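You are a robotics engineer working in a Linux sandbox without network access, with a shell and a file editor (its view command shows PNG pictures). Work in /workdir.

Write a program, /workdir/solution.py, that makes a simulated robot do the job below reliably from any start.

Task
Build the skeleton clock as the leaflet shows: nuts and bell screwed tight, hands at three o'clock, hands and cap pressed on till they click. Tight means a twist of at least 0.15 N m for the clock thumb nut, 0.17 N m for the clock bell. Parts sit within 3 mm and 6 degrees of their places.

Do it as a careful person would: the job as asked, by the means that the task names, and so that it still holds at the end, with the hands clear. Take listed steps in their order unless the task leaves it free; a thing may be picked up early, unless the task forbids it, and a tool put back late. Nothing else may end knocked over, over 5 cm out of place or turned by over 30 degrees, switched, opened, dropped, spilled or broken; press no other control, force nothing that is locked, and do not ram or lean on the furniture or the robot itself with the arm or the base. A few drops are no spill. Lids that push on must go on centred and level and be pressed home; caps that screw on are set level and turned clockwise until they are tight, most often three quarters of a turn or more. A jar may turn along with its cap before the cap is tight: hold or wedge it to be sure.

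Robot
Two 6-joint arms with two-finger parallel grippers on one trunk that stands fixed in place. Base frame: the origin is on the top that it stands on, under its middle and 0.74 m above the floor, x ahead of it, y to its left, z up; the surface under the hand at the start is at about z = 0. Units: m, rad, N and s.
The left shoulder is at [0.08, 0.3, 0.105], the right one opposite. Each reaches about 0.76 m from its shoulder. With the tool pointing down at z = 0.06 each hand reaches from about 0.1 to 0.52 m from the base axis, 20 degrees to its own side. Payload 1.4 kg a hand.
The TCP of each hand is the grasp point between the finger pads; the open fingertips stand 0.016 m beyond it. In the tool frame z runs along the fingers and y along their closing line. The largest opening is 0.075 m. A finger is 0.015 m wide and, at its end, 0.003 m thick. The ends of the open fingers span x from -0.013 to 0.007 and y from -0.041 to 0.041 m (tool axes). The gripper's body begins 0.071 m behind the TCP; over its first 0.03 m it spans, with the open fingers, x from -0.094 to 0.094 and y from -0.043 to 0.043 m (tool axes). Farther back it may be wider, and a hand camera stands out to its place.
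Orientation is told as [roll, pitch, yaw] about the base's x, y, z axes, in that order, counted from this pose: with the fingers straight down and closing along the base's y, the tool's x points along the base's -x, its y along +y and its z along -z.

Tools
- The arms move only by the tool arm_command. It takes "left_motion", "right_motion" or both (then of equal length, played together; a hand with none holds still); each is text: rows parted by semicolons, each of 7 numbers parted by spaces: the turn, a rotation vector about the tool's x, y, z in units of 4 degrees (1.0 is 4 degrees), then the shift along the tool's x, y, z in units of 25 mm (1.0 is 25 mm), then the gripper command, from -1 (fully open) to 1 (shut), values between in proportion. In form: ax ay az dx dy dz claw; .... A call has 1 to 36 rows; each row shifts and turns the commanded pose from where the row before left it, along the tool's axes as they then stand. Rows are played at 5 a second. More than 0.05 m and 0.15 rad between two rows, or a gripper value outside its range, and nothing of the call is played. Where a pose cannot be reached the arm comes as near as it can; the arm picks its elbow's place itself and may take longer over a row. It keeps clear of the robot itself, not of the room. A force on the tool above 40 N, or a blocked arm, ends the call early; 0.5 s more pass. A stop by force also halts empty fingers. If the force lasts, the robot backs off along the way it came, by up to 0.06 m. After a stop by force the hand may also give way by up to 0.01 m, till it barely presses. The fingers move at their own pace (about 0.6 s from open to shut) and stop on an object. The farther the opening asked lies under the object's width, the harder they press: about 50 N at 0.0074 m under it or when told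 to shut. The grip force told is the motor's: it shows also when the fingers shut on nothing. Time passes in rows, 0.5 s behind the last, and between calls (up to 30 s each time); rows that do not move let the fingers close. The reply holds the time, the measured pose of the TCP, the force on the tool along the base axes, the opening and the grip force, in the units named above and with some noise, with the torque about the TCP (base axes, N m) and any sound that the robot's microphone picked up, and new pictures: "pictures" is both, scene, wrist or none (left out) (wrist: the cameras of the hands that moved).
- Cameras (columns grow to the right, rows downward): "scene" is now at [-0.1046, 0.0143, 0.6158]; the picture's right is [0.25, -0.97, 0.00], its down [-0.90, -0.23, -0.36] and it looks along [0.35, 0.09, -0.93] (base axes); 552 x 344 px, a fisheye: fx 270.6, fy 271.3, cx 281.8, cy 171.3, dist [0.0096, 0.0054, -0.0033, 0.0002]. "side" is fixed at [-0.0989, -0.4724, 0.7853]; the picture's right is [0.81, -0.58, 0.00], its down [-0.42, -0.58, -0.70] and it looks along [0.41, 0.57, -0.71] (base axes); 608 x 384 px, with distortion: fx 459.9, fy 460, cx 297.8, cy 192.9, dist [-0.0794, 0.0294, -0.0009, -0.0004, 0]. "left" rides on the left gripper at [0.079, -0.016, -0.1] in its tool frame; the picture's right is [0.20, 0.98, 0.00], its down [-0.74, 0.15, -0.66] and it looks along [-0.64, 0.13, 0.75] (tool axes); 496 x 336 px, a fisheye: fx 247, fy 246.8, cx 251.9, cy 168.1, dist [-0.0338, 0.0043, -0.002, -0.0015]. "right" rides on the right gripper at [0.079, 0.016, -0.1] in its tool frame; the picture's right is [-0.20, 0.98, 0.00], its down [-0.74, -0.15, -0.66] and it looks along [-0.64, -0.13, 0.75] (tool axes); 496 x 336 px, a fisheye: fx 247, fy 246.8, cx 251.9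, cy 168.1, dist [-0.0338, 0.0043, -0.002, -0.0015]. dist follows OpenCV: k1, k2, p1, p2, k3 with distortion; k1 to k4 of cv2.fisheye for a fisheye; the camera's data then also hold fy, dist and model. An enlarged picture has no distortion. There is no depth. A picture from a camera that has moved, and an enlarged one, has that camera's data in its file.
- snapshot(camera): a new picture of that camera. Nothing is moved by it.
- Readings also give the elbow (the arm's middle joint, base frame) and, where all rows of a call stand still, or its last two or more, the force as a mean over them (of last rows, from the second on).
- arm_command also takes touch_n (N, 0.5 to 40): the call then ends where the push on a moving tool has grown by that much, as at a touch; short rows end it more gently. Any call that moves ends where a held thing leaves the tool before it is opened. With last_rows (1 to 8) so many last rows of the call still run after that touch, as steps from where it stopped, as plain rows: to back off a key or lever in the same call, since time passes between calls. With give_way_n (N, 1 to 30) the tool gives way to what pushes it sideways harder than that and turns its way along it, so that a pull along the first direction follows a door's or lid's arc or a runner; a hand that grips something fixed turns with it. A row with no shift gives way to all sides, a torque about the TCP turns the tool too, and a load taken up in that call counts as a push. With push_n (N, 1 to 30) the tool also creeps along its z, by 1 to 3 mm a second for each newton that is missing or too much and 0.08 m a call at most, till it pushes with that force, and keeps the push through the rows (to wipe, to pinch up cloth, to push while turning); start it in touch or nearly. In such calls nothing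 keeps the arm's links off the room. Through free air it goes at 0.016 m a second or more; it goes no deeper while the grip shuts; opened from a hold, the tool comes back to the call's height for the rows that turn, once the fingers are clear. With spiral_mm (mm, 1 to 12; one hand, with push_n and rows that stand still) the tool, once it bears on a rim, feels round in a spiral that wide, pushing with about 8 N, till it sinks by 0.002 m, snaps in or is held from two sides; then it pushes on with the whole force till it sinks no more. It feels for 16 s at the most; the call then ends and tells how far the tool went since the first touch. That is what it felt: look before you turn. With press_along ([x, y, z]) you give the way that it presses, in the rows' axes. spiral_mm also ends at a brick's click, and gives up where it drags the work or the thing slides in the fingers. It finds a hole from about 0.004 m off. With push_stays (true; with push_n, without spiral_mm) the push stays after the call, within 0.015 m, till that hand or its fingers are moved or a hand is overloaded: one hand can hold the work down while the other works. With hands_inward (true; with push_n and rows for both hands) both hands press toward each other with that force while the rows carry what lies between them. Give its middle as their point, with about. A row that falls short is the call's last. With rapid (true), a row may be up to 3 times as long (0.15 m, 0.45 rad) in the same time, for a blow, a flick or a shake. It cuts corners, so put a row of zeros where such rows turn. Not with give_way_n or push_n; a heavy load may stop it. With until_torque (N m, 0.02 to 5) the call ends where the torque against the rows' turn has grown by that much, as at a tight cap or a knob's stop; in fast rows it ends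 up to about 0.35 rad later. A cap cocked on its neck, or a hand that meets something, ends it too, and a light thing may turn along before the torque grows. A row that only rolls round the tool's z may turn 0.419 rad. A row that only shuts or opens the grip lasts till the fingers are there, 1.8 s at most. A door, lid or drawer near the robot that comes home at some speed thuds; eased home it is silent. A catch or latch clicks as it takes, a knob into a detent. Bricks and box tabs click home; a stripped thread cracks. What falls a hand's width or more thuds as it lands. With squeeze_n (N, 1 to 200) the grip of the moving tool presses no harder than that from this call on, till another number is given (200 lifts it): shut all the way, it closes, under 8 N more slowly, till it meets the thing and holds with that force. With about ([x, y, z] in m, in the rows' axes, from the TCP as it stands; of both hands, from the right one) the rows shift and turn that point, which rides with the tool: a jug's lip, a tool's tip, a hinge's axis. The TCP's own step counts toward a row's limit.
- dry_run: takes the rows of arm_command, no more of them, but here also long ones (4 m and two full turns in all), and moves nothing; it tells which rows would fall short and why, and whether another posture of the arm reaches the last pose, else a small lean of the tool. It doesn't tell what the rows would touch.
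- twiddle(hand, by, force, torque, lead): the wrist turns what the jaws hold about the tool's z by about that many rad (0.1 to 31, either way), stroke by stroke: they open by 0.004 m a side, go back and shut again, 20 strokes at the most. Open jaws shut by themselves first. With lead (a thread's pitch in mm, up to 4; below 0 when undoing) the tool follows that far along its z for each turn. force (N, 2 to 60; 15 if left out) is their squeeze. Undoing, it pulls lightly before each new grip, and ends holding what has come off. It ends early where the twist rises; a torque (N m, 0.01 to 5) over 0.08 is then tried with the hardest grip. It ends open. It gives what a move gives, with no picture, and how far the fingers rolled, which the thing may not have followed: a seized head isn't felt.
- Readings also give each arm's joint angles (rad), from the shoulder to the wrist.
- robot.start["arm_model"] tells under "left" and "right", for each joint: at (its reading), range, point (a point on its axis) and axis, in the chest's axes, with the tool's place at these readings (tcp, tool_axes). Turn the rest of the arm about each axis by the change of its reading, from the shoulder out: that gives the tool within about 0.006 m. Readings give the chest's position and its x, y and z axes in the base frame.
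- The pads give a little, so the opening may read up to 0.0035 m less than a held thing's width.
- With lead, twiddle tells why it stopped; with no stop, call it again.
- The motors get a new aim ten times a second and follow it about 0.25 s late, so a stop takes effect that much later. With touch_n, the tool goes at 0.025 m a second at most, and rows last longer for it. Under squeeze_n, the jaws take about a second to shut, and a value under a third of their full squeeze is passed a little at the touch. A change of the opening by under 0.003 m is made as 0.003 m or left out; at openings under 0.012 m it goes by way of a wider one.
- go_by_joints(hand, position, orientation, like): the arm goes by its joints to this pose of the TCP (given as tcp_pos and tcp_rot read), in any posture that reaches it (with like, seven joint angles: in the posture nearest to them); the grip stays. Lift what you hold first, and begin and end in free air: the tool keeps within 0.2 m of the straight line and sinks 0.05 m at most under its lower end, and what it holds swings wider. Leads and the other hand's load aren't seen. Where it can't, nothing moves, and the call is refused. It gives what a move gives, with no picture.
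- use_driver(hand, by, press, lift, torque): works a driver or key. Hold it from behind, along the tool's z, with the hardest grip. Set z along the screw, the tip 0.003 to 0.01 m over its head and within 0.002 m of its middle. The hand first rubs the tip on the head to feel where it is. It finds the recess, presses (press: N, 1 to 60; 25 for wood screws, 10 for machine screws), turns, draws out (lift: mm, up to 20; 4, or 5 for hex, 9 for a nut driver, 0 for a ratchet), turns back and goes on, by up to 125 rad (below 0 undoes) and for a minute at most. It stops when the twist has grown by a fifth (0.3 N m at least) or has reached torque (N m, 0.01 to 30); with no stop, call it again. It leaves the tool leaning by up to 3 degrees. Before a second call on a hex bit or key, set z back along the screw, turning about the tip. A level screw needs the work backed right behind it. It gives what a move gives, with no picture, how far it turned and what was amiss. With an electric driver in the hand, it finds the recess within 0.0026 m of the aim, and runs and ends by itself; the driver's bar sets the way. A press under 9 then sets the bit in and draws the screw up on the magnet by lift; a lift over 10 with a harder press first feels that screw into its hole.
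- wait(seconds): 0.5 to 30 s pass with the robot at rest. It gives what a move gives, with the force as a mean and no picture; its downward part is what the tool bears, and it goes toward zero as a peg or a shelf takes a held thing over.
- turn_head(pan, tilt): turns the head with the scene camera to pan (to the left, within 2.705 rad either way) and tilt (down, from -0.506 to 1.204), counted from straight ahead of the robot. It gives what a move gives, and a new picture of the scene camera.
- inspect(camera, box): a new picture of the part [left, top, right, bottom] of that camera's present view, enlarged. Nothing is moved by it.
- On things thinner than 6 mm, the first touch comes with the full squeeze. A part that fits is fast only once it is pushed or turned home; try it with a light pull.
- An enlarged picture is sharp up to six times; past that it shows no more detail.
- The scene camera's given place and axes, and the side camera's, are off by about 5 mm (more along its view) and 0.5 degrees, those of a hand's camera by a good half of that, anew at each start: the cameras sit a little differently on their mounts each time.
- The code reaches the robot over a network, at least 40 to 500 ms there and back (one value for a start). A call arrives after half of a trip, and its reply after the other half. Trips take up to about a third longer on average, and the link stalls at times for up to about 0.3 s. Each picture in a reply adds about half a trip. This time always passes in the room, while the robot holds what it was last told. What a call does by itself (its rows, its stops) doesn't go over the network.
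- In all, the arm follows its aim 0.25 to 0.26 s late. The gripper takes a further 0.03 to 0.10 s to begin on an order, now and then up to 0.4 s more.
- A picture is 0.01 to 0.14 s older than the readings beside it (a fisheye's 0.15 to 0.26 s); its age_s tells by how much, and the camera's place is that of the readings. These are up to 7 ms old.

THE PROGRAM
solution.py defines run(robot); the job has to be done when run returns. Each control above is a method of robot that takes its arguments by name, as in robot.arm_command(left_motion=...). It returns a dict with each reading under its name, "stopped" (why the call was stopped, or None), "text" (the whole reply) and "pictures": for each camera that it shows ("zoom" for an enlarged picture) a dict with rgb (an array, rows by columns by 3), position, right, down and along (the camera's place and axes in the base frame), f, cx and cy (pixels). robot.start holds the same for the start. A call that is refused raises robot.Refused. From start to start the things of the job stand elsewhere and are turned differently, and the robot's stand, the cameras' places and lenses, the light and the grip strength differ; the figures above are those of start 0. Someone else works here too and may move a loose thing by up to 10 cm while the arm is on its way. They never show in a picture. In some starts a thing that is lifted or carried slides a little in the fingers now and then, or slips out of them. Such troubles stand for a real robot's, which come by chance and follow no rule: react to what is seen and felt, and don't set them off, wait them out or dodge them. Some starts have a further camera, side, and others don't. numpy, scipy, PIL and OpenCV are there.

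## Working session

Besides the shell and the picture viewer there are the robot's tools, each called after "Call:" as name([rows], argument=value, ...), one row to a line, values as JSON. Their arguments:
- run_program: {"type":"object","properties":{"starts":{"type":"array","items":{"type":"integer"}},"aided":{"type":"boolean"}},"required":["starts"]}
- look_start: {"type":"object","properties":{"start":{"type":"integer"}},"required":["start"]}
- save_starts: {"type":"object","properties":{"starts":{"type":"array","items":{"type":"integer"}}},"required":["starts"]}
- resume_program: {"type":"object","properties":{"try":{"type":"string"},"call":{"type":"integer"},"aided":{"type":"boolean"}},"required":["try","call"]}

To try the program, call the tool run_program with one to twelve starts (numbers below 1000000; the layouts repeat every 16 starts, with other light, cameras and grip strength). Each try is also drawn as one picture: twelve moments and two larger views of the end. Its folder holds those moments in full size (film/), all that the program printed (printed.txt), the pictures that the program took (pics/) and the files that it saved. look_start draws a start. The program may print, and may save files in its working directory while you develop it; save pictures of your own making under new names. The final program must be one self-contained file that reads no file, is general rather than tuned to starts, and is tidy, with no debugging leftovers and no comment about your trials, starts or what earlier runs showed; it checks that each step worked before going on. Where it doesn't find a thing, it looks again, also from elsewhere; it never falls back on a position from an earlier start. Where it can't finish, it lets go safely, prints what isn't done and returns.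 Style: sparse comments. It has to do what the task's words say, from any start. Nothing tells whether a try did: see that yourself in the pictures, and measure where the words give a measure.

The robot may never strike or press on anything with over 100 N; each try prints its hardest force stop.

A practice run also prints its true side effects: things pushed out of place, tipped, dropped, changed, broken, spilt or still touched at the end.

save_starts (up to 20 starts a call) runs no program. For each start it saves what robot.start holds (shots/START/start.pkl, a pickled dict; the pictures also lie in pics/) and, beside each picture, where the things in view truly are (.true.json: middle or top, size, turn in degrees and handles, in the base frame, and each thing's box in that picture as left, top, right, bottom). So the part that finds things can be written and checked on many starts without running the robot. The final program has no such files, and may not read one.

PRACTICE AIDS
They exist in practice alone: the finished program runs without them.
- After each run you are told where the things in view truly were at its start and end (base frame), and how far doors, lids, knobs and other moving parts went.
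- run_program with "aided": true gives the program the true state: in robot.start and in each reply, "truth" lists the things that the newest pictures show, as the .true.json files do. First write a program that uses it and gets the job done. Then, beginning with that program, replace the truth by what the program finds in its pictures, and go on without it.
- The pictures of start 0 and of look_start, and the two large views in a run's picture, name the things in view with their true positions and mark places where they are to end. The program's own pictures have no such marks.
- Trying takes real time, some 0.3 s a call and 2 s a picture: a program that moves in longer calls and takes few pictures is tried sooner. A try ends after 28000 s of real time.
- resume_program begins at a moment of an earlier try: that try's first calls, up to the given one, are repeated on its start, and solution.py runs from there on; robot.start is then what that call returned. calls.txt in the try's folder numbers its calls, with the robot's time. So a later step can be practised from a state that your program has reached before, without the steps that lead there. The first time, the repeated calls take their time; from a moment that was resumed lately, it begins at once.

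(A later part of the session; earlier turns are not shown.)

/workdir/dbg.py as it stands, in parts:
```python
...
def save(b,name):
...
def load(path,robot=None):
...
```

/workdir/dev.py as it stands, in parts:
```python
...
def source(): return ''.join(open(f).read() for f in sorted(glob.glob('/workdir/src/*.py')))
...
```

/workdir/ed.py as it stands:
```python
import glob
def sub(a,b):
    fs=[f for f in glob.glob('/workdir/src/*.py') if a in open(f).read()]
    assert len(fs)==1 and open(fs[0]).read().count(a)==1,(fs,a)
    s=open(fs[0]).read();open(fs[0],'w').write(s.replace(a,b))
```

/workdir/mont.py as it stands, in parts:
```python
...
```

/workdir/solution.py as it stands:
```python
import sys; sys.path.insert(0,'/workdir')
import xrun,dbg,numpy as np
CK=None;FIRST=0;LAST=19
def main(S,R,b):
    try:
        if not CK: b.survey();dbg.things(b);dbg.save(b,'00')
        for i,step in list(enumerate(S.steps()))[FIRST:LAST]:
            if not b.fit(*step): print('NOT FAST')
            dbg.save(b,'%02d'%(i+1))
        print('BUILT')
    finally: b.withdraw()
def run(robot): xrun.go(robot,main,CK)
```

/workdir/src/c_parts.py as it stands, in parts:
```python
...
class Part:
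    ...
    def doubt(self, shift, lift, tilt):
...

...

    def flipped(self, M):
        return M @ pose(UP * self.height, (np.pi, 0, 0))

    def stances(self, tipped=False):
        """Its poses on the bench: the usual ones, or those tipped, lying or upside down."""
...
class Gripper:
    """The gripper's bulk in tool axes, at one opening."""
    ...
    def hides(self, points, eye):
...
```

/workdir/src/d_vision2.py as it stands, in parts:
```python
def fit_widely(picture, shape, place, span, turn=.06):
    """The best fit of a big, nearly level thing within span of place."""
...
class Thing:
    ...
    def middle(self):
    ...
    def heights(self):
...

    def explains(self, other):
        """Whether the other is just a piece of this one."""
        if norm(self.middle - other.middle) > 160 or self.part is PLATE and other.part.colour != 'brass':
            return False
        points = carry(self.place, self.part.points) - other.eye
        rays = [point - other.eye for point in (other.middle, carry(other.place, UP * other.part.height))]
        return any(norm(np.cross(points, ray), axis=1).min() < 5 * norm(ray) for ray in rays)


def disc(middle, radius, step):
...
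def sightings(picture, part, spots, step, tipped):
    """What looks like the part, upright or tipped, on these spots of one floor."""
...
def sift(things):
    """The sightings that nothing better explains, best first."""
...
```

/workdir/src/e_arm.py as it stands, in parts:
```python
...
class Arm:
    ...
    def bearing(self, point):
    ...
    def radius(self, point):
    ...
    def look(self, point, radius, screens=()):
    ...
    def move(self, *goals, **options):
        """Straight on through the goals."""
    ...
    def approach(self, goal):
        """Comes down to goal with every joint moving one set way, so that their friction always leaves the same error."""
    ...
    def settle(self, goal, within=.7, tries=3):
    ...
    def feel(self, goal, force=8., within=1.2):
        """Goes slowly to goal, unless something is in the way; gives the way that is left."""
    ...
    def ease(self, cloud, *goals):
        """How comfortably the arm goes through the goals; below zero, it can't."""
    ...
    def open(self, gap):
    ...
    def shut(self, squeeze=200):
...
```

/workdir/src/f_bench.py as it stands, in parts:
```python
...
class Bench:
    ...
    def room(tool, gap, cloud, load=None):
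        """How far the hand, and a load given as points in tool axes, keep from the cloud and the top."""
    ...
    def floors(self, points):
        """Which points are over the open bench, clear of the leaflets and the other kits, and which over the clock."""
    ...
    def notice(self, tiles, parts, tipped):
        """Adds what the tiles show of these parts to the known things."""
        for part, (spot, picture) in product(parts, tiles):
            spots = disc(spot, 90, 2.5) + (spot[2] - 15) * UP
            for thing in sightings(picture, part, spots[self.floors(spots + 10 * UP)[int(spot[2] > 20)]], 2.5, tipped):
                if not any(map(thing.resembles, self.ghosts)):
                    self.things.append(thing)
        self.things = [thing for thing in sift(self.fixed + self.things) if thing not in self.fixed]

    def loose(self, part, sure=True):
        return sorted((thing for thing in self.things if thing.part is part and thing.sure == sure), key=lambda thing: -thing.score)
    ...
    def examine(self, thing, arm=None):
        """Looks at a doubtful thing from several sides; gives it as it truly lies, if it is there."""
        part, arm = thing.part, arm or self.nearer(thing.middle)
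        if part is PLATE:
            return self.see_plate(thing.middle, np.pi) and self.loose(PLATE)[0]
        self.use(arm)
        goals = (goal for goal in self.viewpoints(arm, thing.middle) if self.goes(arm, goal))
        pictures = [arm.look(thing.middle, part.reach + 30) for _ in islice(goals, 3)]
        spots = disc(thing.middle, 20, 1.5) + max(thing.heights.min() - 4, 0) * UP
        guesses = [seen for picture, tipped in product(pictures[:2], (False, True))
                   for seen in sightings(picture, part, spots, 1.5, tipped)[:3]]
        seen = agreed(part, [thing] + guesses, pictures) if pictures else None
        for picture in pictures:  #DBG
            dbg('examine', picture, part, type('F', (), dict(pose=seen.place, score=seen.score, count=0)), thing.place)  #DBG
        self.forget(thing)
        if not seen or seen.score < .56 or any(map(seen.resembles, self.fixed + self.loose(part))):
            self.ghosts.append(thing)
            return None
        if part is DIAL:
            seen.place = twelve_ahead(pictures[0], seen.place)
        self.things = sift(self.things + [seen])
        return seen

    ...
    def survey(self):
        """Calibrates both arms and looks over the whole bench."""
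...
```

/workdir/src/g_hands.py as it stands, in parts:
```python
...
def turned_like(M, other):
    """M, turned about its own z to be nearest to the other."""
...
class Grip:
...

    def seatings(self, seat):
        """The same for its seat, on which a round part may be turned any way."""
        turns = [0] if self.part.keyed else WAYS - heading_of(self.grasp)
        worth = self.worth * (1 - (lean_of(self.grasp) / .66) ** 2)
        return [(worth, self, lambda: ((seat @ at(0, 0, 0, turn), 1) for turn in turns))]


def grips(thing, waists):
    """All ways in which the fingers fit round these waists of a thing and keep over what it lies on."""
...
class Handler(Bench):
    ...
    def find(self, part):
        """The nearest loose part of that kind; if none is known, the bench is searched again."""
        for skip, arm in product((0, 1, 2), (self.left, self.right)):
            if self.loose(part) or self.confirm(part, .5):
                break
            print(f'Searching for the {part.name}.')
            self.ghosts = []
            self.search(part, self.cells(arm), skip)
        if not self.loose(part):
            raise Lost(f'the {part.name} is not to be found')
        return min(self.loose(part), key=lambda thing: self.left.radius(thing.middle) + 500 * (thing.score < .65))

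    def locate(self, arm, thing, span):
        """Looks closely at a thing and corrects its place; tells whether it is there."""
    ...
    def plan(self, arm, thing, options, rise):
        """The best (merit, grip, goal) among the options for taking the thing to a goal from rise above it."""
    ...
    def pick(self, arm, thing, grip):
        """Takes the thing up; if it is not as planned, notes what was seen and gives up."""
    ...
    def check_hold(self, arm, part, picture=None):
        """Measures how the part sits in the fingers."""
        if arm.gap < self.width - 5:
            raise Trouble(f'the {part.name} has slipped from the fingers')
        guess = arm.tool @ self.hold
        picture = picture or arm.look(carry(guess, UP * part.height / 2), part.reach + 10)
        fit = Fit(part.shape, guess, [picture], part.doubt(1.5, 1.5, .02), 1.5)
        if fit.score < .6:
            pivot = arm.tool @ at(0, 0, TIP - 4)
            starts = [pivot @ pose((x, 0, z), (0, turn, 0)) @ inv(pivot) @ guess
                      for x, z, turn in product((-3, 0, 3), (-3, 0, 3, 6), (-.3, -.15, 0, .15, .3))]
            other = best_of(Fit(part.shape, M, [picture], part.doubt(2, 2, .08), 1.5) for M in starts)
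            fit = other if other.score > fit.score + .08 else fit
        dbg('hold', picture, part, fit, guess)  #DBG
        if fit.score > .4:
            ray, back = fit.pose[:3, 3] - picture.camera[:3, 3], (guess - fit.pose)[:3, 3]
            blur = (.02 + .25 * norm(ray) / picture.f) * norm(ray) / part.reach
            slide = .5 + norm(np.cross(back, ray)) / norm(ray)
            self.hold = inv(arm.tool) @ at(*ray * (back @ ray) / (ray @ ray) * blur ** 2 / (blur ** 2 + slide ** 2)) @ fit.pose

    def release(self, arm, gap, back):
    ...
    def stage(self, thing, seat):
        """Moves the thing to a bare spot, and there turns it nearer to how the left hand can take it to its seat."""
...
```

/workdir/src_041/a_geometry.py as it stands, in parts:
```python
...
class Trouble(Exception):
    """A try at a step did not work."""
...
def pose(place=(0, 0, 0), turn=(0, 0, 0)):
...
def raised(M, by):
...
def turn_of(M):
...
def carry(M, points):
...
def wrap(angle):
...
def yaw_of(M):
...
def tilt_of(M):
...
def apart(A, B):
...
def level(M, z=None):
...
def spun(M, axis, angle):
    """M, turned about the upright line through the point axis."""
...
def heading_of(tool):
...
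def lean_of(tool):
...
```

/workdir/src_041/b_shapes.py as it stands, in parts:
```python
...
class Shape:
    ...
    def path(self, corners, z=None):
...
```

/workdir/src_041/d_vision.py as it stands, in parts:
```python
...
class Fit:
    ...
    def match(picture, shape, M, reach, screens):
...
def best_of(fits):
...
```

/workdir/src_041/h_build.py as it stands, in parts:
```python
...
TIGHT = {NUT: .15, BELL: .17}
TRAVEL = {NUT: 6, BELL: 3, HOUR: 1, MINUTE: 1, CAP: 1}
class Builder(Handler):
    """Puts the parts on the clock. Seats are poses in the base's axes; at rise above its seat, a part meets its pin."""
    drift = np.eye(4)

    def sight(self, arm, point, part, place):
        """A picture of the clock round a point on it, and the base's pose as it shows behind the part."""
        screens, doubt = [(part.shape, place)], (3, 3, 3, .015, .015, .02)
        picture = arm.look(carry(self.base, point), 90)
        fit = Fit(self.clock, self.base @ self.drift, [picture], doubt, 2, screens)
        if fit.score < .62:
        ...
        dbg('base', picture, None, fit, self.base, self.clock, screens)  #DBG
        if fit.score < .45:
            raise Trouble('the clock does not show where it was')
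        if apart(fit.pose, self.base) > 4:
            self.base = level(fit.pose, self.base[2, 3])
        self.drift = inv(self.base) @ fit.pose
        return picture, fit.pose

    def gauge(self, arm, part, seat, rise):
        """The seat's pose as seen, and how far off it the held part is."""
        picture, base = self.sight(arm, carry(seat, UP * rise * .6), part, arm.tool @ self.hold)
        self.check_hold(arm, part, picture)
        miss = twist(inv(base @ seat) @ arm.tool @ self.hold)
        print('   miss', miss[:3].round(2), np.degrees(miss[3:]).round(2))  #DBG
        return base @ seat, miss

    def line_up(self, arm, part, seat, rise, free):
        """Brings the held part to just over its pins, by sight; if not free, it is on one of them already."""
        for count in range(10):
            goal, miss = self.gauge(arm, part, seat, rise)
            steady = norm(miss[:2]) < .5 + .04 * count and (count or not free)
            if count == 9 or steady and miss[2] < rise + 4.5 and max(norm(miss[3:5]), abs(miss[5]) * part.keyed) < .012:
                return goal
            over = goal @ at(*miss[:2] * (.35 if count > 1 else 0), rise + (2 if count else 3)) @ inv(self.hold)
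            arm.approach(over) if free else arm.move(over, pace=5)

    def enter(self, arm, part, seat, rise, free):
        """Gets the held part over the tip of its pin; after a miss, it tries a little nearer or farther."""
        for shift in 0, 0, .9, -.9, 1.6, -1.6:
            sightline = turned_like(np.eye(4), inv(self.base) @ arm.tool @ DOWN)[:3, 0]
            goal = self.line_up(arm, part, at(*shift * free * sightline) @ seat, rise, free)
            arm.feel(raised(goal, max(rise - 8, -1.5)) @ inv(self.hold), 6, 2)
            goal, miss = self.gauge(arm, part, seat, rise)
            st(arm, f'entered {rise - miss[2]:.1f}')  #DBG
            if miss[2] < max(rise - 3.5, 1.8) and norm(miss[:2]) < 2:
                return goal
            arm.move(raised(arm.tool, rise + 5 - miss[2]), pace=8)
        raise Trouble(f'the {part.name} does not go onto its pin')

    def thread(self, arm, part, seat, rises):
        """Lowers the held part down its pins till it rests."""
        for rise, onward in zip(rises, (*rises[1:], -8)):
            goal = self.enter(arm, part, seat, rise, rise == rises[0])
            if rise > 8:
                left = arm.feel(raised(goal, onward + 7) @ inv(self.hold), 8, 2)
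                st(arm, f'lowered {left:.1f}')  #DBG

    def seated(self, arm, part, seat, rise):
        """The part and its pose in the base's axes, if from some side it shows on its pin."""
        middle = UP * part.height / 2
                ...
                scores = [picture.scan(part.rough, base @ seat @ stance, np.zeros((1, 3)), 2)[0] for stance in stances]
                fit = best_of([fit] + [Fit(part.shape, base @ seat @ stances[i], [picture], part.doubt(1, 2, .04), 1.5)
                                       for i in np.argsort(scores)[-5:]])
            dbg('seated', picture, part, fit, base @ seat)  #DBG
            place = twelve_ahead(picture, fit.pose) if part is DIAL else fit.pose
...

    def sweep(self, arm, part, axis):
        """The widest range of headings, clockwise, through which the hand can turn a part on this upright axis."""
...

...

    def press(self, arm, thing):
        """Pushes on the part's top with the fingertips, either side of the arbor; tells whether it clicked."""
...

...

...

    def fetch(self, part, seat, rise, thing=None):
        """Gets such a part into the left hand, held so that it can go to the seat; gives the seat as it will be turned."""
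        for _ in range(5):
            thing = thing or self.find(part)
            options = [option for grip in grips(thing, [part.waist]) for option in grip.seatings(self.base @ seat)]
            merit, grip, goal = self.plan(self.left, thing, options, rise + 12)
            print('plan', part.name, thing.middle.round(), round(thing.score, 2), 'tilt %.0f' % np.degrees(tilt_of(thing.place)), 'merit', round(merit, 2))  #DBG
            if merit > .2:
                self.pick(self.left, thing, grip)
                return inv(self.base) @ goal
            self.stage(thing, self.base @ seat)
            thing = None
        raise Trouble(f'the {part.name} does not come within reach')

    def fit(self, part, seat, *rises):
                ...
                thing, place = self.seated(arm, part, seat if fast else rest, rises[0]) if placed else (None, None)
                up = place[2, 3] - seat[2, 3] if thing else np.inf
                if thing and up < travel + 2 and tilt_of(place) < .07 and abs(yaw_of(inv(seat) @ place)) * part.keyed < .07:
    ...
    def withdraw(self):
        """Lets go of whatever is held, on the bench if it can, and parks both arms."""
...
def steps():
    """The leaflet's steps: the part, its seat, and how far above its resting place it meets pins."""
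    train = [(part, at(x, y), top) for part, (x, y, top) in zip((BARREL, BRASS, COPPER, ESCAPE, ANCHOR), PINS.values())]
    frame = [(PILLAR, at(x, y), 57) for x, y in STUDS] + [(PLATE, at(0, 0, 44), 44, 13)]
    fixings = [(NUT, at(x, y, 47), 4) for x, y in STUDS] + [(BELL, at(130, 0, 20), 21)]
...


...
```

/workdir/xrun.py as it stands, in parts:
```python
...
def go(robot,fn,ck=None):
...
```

```bash
cd /workdir; python - <<'E'
import json,glob
j=json.load(open(glob.glob('shots/0/pics/*scene*.true.json')[0]));print(j.keys());
for t in j['things'][:20]: print({k:v for k,v in t.items() if k!='box'})
E
ls shots; ls runs | tr '\n' ' ' | cut -c1-2500
```

```text
dict_keys(['time_s', 'things'])
{'name': 'spring barrel', 'centre': [0.433, 0.533, 0.008], 'size': [0.066, 0.065, 0.016], 'yaw': -98.0, 'tilt': 0, 'foot_top_z': [0.0, 0.016]}
{'name': 'large brass wheel', 'centre': [0.451, 0.261, 0.017], 'size': [0.06, 0.058, 0.034], 'yaw': -78.0, 'tilt': 0, 'foot_top_z': [0.0, 0.034]}
{'name': 'copper wheel', 'centre': [0.313, 0.51, 0.019], 'size': [0.052, 0.05, 0.038], 'yaw': 5.0, 'tilt': 0, 'foot_top_z': [0.0, 0.038]}
{'name': 'steel escape wheel', 'centre': [0.487, 0.342, 0.021], 'size': [0.039, 0.038, 0.042], 'yaw': 39.0, 'tilt': 0, 'foot_top_z': [0.0, 0.042]}
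{'name': 'blue anchor', 'centre': [0.357, 0.374, 0.031], 'size': [0.05, 0.026, 0.042], 'yaw': -57.0, 'tilt': 0, 'foot_top_z': [0.01, 0.052]}
{'name': 'clock pillar', 'centre': [0.568, 0.379, 0.022], 'size': [0.018, 0.018, 0.044], 'yaw': -91.0, 'tilt': 0, 'foot_top_z': [0.0, 0.044]}
{'name': 'clock pillar', 'centre': [0.123, 0.189, 0.022], 'size': [0.018, 0.018, 0.044], 'yaw': -168.0, 'tilt': 0, 'foot_top_z': [0.0, 0.044]}
{'name': 'clock pillar', 'centre': [0.301, 0.44, 0.032], 'size': [0.018, 0.018, 0.044], 'yaw': 16.0, 'tilt': 0, 'foot_top_z': [0.01, 0.054]}
{'name': 'clock pillar', 'centre': [0.325, 0.243, 0.022], 'size': [0.018, 0.018, 0.044], 'yaw': 53.0, 'tilt': 0, 'foot_top_z': [0.0, 0.044]}
{'name': 'front plate', 'centre': [0.399, -0.049, 0.014], 'size': [0.132, 0.176, 0.003], 'yaw': -88.0, 'tilt': 0, 'foot_top_z': [0.012, 0.015]}
{'name': 'enamel clock face', 'centre': [0.44, -0.238, 0.015], 'size': [0.096, 0.094, 0.017], 'yaw': -83.0, 'tilt': 0, 'foot_top_z': [0.006, 0.023]}
{'name': 'clock thumb nut', 'centre': [0.234, -0.008, 0.007], 'size': [0.024, 0.024, 0.014], 'yaw': -46.0, 'tilt': 0, 'foot_top_z': [0.0, 0.014]}
{'name': 'clock thumb nut', 'centre': [0.255, -0.058, 0.007], 'size': [0.024, 0.024, 0.014], 'yaw': -97.0, 'tilt': 0, 'foot_top_z': [0.0, 0.014]}
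{'name': 'clock thumb nut', 'centre': [0.149, -0.14, 0.007], 'size': [0.024, 0.024, 0.014], 'yaw': 91.0, 'tilt': 0, 'foot_top_z': [0.0, 0.014]}
{'name': 'clock thumb nut', 'centre': [0.196, -0.174, 0.007], 'size': [0.024, 0.024, 0.014], 'yaw': 27.0, 'tilt': 0, 'foot_top_z': [0.0, 0.014]}
{'name': 'short hour hand', 'centre': [0.217, -0.106, 0.005], 'size': [0.038, 0.016, 0.01], 'yaw': -90.0, 'tilt': 0, 'foot_top_z': [0.0, 0.01]}
0
1
10
11
12
13
14
15
2
3
4
5
6
7
8
9
002_start5 003_start5 004_start0 005_start0 006_start0 007_start0 008_start0 008_start1 008_start2 008_start3 008_start4 008_start5 008_start6 008_start7 009_start10 009_start11 009_start12 009_start13 009_start14 009_start15 009_start8 009_start9 010_start0 011_start0 012_start0 013_start0 014_start0 014_start12 014_start14 014_start7 015_start18 015_start19 015_start21 015_start24 015_start25 015_start26 015_start29 016_start0 017_start0 017_start3 018_start0 018_start5 019_start5 020_start0 020_start10 020_start3 020_start5 021_start5 022_start5 023_start5 024_start5 025_start5 026_start5 027_start5 028_start5 029_start5 030_start5 031_start5 032_start5 033_start5 034_start5 035_start5 036_start5 037_start5 038_start32 038_start34 038_start35 038_start42 039_start33 039_start36 039_start38 039_start43 040_start32 041_start48 041_start51 041_start53 041_start57 
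```

```bash
cd /workdir; cat > /tmp/e3.py <<'E'
from ed import sub
s=open('src/h_build.py').read()
def cut(s,a,b,new):
    i=s.index(a);j=s.index(b,i) if b else len(s);return s[:i]+new+s[j:]
s=cut(s,"    def gauge(self, arm","    def seated(self, arm",'''    def gauge(self, arm, part, seat, rise):
        """The seat's pose as seen, and the held part's pose in the seat's axes."""
        picture, base = self.sight(arm, carry(seat, UP * rise * .6), part, arm.tool @ self.hold)
        self.check_hold(arm, part, picture)
        off = inv(base @ seat) @ arm.tool @ self.hold
        print('   miss', off[:3, 3].round(2), np.degrees(turn_of(off)).round(2))  #DBG
        return base @ seat, off

    def line_up(self, arm, part, seat, rise, free):
        """Brings the held part to just over its pins, by sight; if not free, it is on one of them already."""
        for count in range(10):
            goal, off = self.gauge(arm, part, seat, rise)
            aside, turn = off[:2, 3], abs(yaw_of(off)) * part.radius * part.keyed
            steady = norm(aside) < .5 + .04 * count and (count or not free)
            if count == 9 or steady and off[2, 3] < rise + 4.5 and tilt_of(off) < .012 + .002 * count and turn < 1:
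                return goal
            over = goal @ at(*aside * (.35 if count > 1 else 0), rise + (2 if count else 3)) @ inv(self.hold)
            arm.approach(over) if free else arm.move(over, pace=5)

    def enter(self, arm, part, seat, rise, end, free):
        """Gets the held part over the tip of its pin and down to end; after a miss, it tries a little nearer or farther."""
        for shift in 0, 0, .9, -.9, 1.6, -1.6:
            sightline = turned_like(np.eye(4), inv(self.base) @ arm.tool @ DOWN)[:3, 0]
            goal = self.line_up(arm, part, at(*shift * free * sightline) @ seat, rise, free)
            arm.feel(raised(goal, max(rise - 8, -1.5)) @ inv(self.hold), 6, 2)
            goal, off = self.gauge(arm, part, seat, rise)
            st(arm, f'entered {rise - part.highest(off):.1f}')  #DBG
            if part.highest(off) < max(rise - 3.5, 1.8) and norm(off[:2, 3]) < 2:
                if rise - end < 12 or arm.feel(raised(goal, end) @ inv(self.hold), 8, 2) < 3:
                    return
                goal, off = self.gauge(arm, part, seat, rise)
                st(arm, f'stuck {part.highest(off):.1f}')  #DBG
                if part.highest(off) < end + 3.5:
                    return
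            arm.move(raised(arm.tool, rise + 5 - off[2, 3]), pace=8)
        raise Trouble(f'the {part.name} does not go onto its pin')

    def thread(self, arm, part, seat, rises):
        """Lowers the held part down its pins till it rests."""
        for rise, onward in zip(rises, (*rises[1:], -8)):
            self.enter(arm, part, seat, rise, onward + 7, rise == rises[0])

''')
s=cut(s,"    def sweep(self, arm","    def press(self, arm",'''    def sweep(self, arm, waist, axis):
        """The widest range of headings, clockwise, through which the hand can turn a waist on this upright axis."""
        cloud, best, run = self.cloud(arm), [], []
        for heading in arm.bearing(axis) + np.arange(1.8, -1.65, -.1):
            tool = at(*axis) @ waist.grasp(heading, .1)
            free = arm.ease(cloud, tool, raised(tool, 5)) > 0 and self.room(raised(tool, 2), waist.width + 13, cloud) > 0
            run = run + [heading] if free else []
            best = max(best, run, key=len)
        if len(best) < 4:
            raise Trouble('there is no room to turn the hand')
        return best

    def take_hold(self, arm, thing, waist, heading, squeeze):
        """Shuts the fingers, which are near it, round a part on its thread."""
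        if not self.locate(arm, thing, 3):
            raise Trouble(f'the {thing.part.name} does not show on its thread')
        arm.settle(at(*thing.place[:3, 3] + UP) @ waist.grasp(heading, .1), 1., 2)
        arm.shut(squeeze)
        if abs(arm.gap + 1 - waist.width) > 3:
            self.release(arm, waist.width + 13, 40)
            raise Trouble(f'the fingers missed the {thing.part.name}')

    def run_down(self, arm, thing):
        """Turns a part down its thread, stroke by stroke, till it resists; gives the wrist's torque in free strokes."""
        part, waist, drags = thing.part, thing.part.waist, []
        headings = self.sweep(arm, waist, thing.place[:3, 3])

        def grasp(heading, up):
            return at(*thing.place[:3, 3] + up * UP) @ waist.grasp(heading, .1)

        arm.open(waist.width + 13)
        self.go(arm, grasp(headings[0], part.height - waist.floor + 8))
        for _ in range(80 * TRAVEL[part] // len(headings) + 2):
            self.take_hold(arm, thing, waist, headings[0], 30 if part is NUT else 200)
            axis, start = thing.place[:3, 3], arm.tool
            stopped = arm.move(*(spun(start, axis, heading - headings[0]) for heading in headings[1:]), until_torque=.2)
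            st(arm, f'turned z {thing.place[2, 3]:.1f}')  #DBG
            if stopped and arm.gap > waist.width - 4:
                break
            drags.append(arm.torque[2])
            arm.open(waist.width + 13)
            now = int(np.argmin(abs(wrap(headings - heading_of(arm.tool)))))
            arm.move(*(grasp(heading, 3) for heading in headings[now::-1]), fine=False)
        else:
            self.take_hold(arm, thing, waist, headings[0], 200)
        self.drags += drags[:-1]
        return min(np.median(self.drags or [.15]), .15)

    def screw(self, arm, thing):
        """Screws a part home, at last by its widest waist and in small steps; tells whether it got tight."""
        part, waist = thing.part, thing.part.waists[-1]
        drag, torques = self.run_down(arm, thing), []
        if waist is not part.waist:
            headings = self.sweep(arm, waist, thing.place[:3, 3])
            self.release(arm, waist.width + 13, 15)
            self.go(arm, at(*thing.place[:3, 3] + 20 * UP) @ waist.grasp(headings[1], .1))
            self.take_hold(arm, thing, waist, headings[1], 200)
        arm.shut()
        while len(torques) < 18 and not (len(torques) > 1 and min(torques[-2:]) > TIGHT[part] + .06):
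            arm.move(spun(arm.tool, thing.place[:3, 3], -.03), pace=10)
            torques.append(arm.torque[2] - drag)
            st(arm, f'tighten {drag:.2f}')  #DBG
        self.release(arm, waist.width + 13, part.height - waist.height + 39)
        return min(torques[-2:]) > TIGHT[part] + .06 or np.median(torques[-8:]) > TIGHT[part] + .03

''')
open('src/h_build.py','w').write(s)
sub("""    drift = np.eye(4)
""","""    drift, drags = np.eye(4), ()
""")
sub("self.drags += drags[:-1]","self.drags += tuple(drags[:-1])")
sub("up = place[2, 3] - seat[2, 3] if thing else np.inf","up = part.highest(inv(seat) @ place) if thing else np.inf")
sub("(PLATE, at(0, 0, 44), 44, 13)","(PLATE, at(0, 0, 44), 44, 13, 3)")
sub('''    def flipped(self, M):''','''    def highest(self, M):
        """How far M lifts the part; of the front plate, the corner that is lifted most."""
        return carry(M, [(x, y, 0) for x, y in STUDS])[:, 2].max() if self is PLATE else M[2, 3]

    def flipped(self, M):''')
# seated: judge by matched edges, favour the nominal pose
sub('''                fit = best_of([fit] + [Fit(part.shape, base @ seat @ stances[i], [picture], part.doubt(1, 2, .04), 1.5)
                                       for i in np.argsort(scores)[-5:]])
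''','''                others = [Fit(part.shape, base @ seat @ stances[i], [picture], part.doubt(1, 2, .04), 1.5) for i in np.argsort(scores)[-5:]]
                fit = max([fit] + others, key=lambda other: (other.score + .04 * (other is fit)) * min(other.count / (fit.count + 1), 1))
''')
# blade in view
sub('''    def seatings(self, seat):
        """The same for its seat, on which a round part may be turned any way."""
        turns = [0] if self.part.keyed else WAYS - heading_of(self.grasp)
        worth = self.worth * (1 - (lean_of(self.grasp) / .66) ** 2)
''','''    def seatings(self, seat, eye):
        """The same for its seat, on which a round part may be turned any way; of another, much should show from eye."""
        part, turns = self.part, WAYS - heading_of(self.grasp)
        worth = self.worth * (1 - (lean_of(self.grasp) / .66) ** 2)
        if part.keyed:
            rim = part.shape.edges[norm(part.shape.edges[:, :2], axis=1) > .4 * part.radius, :3]
            hidden = Gripper(self.waist.width).hides(carry(inv(self.grasp), rim), eye) | part.shape.hides(rim, carry(self.grasp, eye))
            turns, worth = [0], worth * (1 - .7 * hidden.mean() ** 2)
''')
sub('''        for _ in range(5):
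            thing = thing or self.find(part)
            options = [option for grip in grips(thing, [part.waist]) for option in grip.seatings(self.base @ seat)]
            merit, grip, goal = self.plan(self.left, thing, options, rise + 12)
            print('plan', part.name, thing.middle.round(), round(thing.score, 2), 'tilt %.0f' % np.degrees(tilt_of(thing.place)), 'merit', round(merit, 2))  #DBG
            if merit > .2:
                self.pick(self.left, thing, grip)
                return inv(self.base) @ goal
            self.stage(thing, self.base @ seat)
            thing = None
''','''        arm, seat = self.left, self.base @ seat
        for _ in range(5):
            things = [thing] if thing else self.find(part)
            for thing in things:
                options = [option for grip in grips(thing, [part.waist]) for option in grip.seatings(seat, arm.eye[:3, 3])]
                merit, grip, goal = self.plan(arm, thing, options, rise + 12)
                print('plan', part.name, thing.middle.round(), round(thing.score, 2), 'tilt %.0f' % np.degrees(tilt_of(thing.place)), 'merit', round(merit, 2))  #DBG
                if merit > .2 / (1 + 3 * self.cramped):
                    self.pick(arm, thing, grip)
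                    return inv(self.base) @ goal
            self.stage(things[self.cramped % len(things)], seat)
            thing = None
''')
sub('''"""The nearest loose part of that kind; if none is known, the bench is searched again."""''','''"""The loose parts of that kind, nearest first; if none is known, the bench is searched again."""''')
sub("return min(self.loose(part), key=lambda thing: self.left.radius(thing.middle) + 500","return sorted(self.loose(part), key=lambda thing: self.left.radius(thing.middle) + 500")
# moved base
sub('''        if fit.score < .45:
            raise Trouble('the clock does not show where it was')
        if apart(fit.pose, self.base) > 4:
            self.base = level(fit.pose, self.base[2, 3])
''','''        if fit.score < .45:
            fit = fit_widely(arm.look(carry(self.base, (10, 0, 0)), 230, screens), self.clock, self.base, 110, .54)
            if fit.score > .6:
                self.rebase(fit.pose)
            raise Trouble('the clock does not show where it was')
        if apart(fit.pose, self.base) > 4:
            self.rebase(fit.pose)
''')
sub('''    def sight(self, arm, point, part, place):''','''    def rebase(self, place):
        before, self.base, self.drift = self.base, level(place, DECK), np.eye(4)
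        for thing in self.fixed:
            thing.place = self.base @ inv(before) @ thing.place

    def sight(self, arm, point, part, place):''')
E
python /tmp/e3.py; grep -n "Trying\|out of reach\|clock does not" -B6 runs/041_start53/out.txt | sed -n '/checkpoint 14/,$p' | cut -c1-170 | head -5; awk '/checkpoint 14/{f=1} f{print; n++} n>32{exit}' runs/041_start53/out.txt | cut -c1-170
```

```text
616-== checkpoint 14 1003 t=1906 cpu=140
617-plan bell [630. 369.  21.] 0.67 tilt 1 merit 0.25
618-pick left bell [630. 369.  21.] tilt 1 waist 0 lean 0.55 merit 1.00
619-   STOP (135, 135, 300) -1.9 q [-0.12  0.97  0.33  1.43  1.56 -0.08] elbow 57.0 tip [591. 356. 128.] goal [-0.14  0.79  0.97  0.89  1.55 -0.09] least 57 [[0.3001, 0.3
620:Trying again: a pose is out of reach.
== checkpoint 14 1003 t=1906 cpu=140
plan bell [630. 369.  21.] 0.67 tilt 1 merit 0.25
pick left bell [630. 369.  21.] tilt 1 waist 0 lean 0.55 merit 1.00
   STOP (135, 135, 300) -1.9 q [-0.12  0.97  0.33  1.43  1.56 -0.08] elbow 57.0 tip [591. 356. 128.] goal [-0.14  0.79  0.97  0.89  1.55 -0.09] least 57 [[0.3001, 0.328, 
Trying again: a pose is out of reach.
plan bell [630. 369.  21.] 0.67 tilt 1 merit 0.25
pick left bell [630. 369.  21.] tilt 1 waist 0 lean 0.55 merit 0.97
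   1008_locate bell 0.69/373 [4.5 4.5 -0.5 0.3 -0.4 -0.0] tilt0
   1012_locate bell 0.64/369 [3.3 -1.5 0.1 -0.0 0.0 -0.0] tilt0
   1020_locate bell 0.64/352 [1.3 3.2 1.1 0.1 -0.0 0.0] tilt0
   1022 shut tip [645.0 366.0 30.4] lag [3.2 -0.9 2.1] F [0.9 0.2 2.8] M [0.08 -0.15 0.04] gap 15.4 
   1024_hold bell 0.65/315 [1.8 0.4 0.4 -0.3 0.4 0.0] tilt0
   1026_hold bell 0.30/313 [-0.9 -0.2 0.9 0.0 -0.3 0.0] tilt2
   1027_base  0.45/839 [-2.6 -1.4 0.2 -0.1 -0.1 0.5] tilt0
Trying again: the clock does not show where it was.
put [145.  20.   0.] tilt 0 lean 0.58 merit 0.90
   1029_hold bell 0.32/336 [-5.2 -0.9 0.6 -5.6 16.2 0.4] tilt18
   1031 set down tip [141.5 17.7 40.2] lag [0.0 0.0 -0.0] F [-0.4 3.5 -2.2] M [-0.10 0.03 -0.03] gap 15.4 stopped in row 3 (left hand): the force 
   1034_locate bell 0.06/370 [-0.2 -0.6 0.0 0.7 0.3 0.0] tilt0
   1040_examine bell 0.11/0 [-0.8 0.3 43.4 -177.7 0.0 3.9] tilt177
   1040_examine bell 0.11/0 [-0.8 0.3 43.4 -177.7 0.0 3.9] tilt177
   1040_examine bell 0.11/0 [-0.8 0.3 43.4 -177.7 0.0 3.9] tilt177
   1048_examine bell 0.79/0 [-0.7 1.5 3.0 0.2 -1.0 0.0] tilt1
   1048_examine bell 0.79/0 [-0.7 1.5 3.0 0.2 -1.0 0.0] tilt1
   1048_examine bell 0.79/0 [-0.7 1.5 3.0 0.2 -1.0 0.0] tilt1
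plan bell [141.  53.  27.] 0.79 tilt 1 merit 0.73
pick left bell [141.  53.  27.] tilt 1 waist 0 lean 0.25 merit 0.97
   1051_locate bell 0.69/381 [-1.4 -2.1 -3.1 0.1 0.9 -0.0] tilt0
   1055_locate bell 0.71/375 [-0.2 0.4 0.3 -0.2 -0.0 -0.0] tilt1
   1058_locate bell 0.69/339 [-0.1 0.2 -0.2 -0.1 -0.0 -0.0] tilt1
   1059 shut tip [139.7 50.5 27.7] lag [-2.7 -4.5 1.8] F [0.2 -4.1 3.5] M [0.12 -0.04 0.06] gap 15.4 
   1061_hold bell 0.66/305 [0.1 0.0 0.4 -0.3 0.2 0.0] tilt1
   1063_hold bell 0.69/305 [0.2 0.0 0.2 -0.0 -0.2 -0.0] tilt2
```

```bash
cd /workdir; d=runs/041_start53; python mont.py v/a.png 4 400 $d/1024_hold.jpg $d/1026_hold.jpg $d/1027_base.jpg $d/1029_hold.jpg; ls v/a.png
```

```text
v/a.png
```

View /workdir/v/a.png

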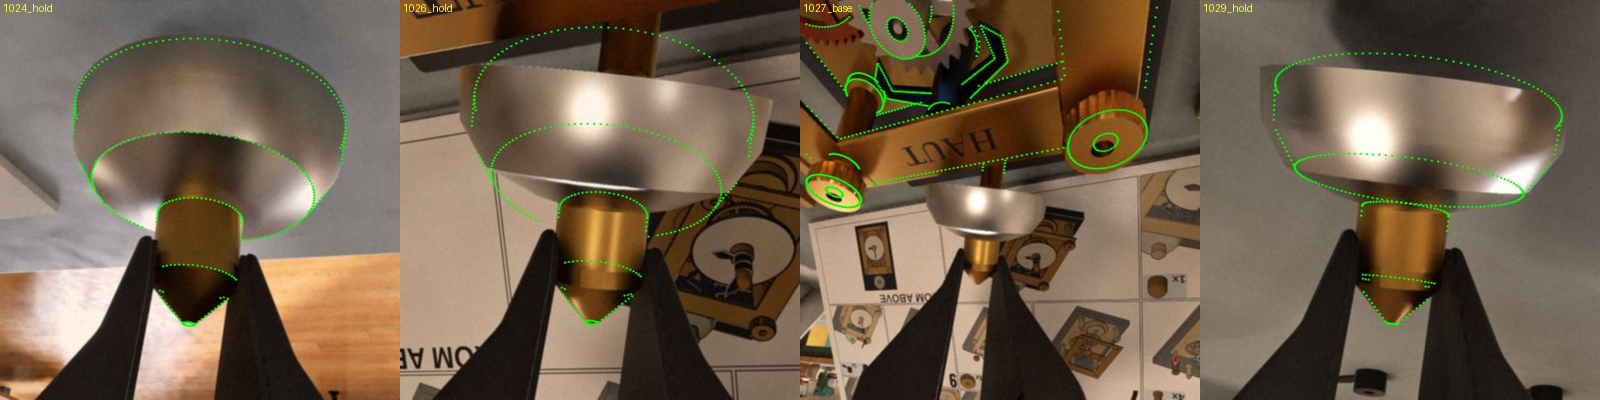

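```bash
cd /workdir; cat runs/041_start*/out.txt | grep _examine | awk '{print $1, $2, $3=="wheel"?$4:$3, $NF}' | sed 's/ [a-z]* \([0-9]\.\)/ \1/' >/dev/null; python - <<'E'
import glob,re,collections
D=collections.defaultdict(list)
for f in glob.glob('/workdir/runs/041_start*/out.txt'):
    last=None
    for l in open(f):
        m=re.match(r'\s+(\d+)_examine (.*?) (-?[\d.]+)/0 .*tilt(\d+)',l)
        if m and m[1]!=last: last=m[1];D[m[2]].append('%s%s'%(m[3][1:],'' if int(m[4])<12 else '/'+m[4]))
for k,v in D.items(): print(k,' '.join(sorted(v))[:600])
E
```

```text
dial .90 .90
pillar .73/90 .74/90 .75/90 .75/90 .75/90 .76/89 .76/90 .76/90 .76/90 .76/90 .77/90 .77/90 .77/90 .77/90 .77/90 .78/90 .78/90 .78/91 .79/90 .81/90 .81/90
bell .11/177 .67 .79
barrel .00 .03/12 .98
minute .04/120 .06/86 .15/71 .22/60 .23/104 .23/138 .23/56 .23/65 .24/136 .29/134 .29/45 .30/102 .30/124 .31/66 .36/49 .38/95 .39/58 .39/91 .41/123 .41/47 .46/114 .47/115 .48/114 .48/66 .50/117 .53/123 .53/65 .53/66 .54/118 .55/117 .55/125 .55/127 .55/64 .56/111 .56/116 .56/63 .58/58 .58/69 .59/118 .82 0.00/122 0.01/123 0.03/140 0.09/89 0.12/129 0.14/34 0.18/130
thumb  .80 .87 .87 .88 .89 .90 .90 .90 .90 .90 .90 .90 .90 .91 .91 .91 .92 .92 .92 .92 .93 .93 .94
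hour h .79 .84
cap .82 .88
brass  .02/20
front  .85 .85 .85 .85 .85 .85 .85 .85 .85 .85 .85 .85 .85 .86 .86 .86 .86 .86 .86 .86
```

```bash
cd /workdir; cat > /tmp/e4.py <<'E'
from ed import sub
sub('''        if fit.score < .6:
            pivot = arm.tool @ at(0, 0, TIP - 4)
            starts = [pivot @ pose((x, 0, z), (0, turn, 0)) @ inv(pivot) @ guess
                      for x, z, turn in product((-3, 0, 3), (-3, 0, 3, 6), (-.3, -.15, 0, .15, .3))]
            other = best_of(Fit(part.shape, M, [picture], part.doubt(2, 2, .08), 1.5) for M in starts)
            fit = other if other.score > fit.score + .08 else fit
''','''        pivot = arm.tool @ at(0, 0, TIP - 4)
        for enough, turns in (.6, (-.3, -.15, 0, .15, .3)), (.45, (-.9, -.75, -.6, -.45, .45, .6, .75, .9)):
            if fit.score < enough:
                starts = [pivot @ pose((x, 0, z), (0, turn, 0)) @ inv(pivot) @ guess for x, z, turn in product((-3, 0, 3), (-3, 0, 3, 6), turns)]
                other = best_of(Fit(part.shape, M, [picture], part.doubt(2, 2, .08), 1.5) for M in starts)
                fit = other if other.score > max(fit.score + .08, 1 - enough) else fit
''')
sub('''            arm.approach(over) if free else arm.move(over, pace=5)
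''','''            askew = norm(turn_of(inv(arm.tool) @ over)) > .12
            if askew and self.merit(arm, goal @ inv(self.hold), over, self.width, self.cloud(arm)) <= 0:
                raise Trouble(f'the {part.name} has turned in the fingers')
            arm.approach(over) if free else arm.move(over, pace=5)
''')
sub('''            spots = disc(spot, 90, 2.5) + (spot[2] - 15) * UP
            for thing in sightings(picture, part, spots[self.floors(spots + 10 * UP)[int(spot[2] > 20)]], 2.5, tipped):
                if not any(map(thing.resembles, self.ghosts)):
                    self.things.append(thing)
        self.things = [thing for thing in sift(self.fixed + self.things) if thing not in self.fixed]
''','''            spots = disc(spot, 90, 2.5) + (spot[2] - 15) * UP
            built = [thing for thing in self.fixed if thing.heights.max() > spot[2] - 3]
            for thing in sightings(picture, part, spots[self.floors(spots + 10 * UP)[int(spot[2] > 20)]], 2.5, tipped):
                if not any(map(thing.resembles, self.ghosts)) and not any(other.explains(thing) for other in built):
                    self.things.append(thing)
        self.things = sift(self.things)
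''')
sub('''        if not seen or seen.score < .56 or any(map(seen.resembles, self.fixed + self.loose(part))):''',
'''        if not seen or seen.score < .56 + .08 * (part.colour == 'black') or any(map(seen.is_within, self.fixed + self.loose(part))):''')
sub('''    def explains(self, other):''','''    def is_within(self, other):
        x, y, z = carry(inv(other.place), self.middle)
        return np.hypot(x, y) < 9 and -1 < z < other.part.height + 1

    def explains(self, other):''')
E
python /tmp/e4.py; cat > sol_main.py <<'E'
import sys; sys.path.insert(0,'/workdir')
import xrun,dbg,numpy as np
CK={};STEPS=range(0)
def main(S,R,b):
    try:
        if b.base is None: b.survey();dbg.things(b);dbg.save(b,'00')
        for i in STEPS:
            if i<len(b.fixed) and len(STEPS)==19: continue
            if not b.fit(*S.steps()[i]): print('NOT FAST')
            dbg.save(b,'%02d'%(i+1))
        print('BUILT')
    finally:
        if len(STEPS): b.withdraw()
def run(robot): xrun.go(robot,main,CK or None)
E
cp sol_main.py solution.py; python -c "
import dev;S=dev.load();print(len(S.steps()))"; python -m pyflakes <(python -c "import dev;print(dev.source())") 2>&1 | grep -v "'dbg'\|'st'" | head
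```

```text
19
python3.13: No module named pyflakes
```

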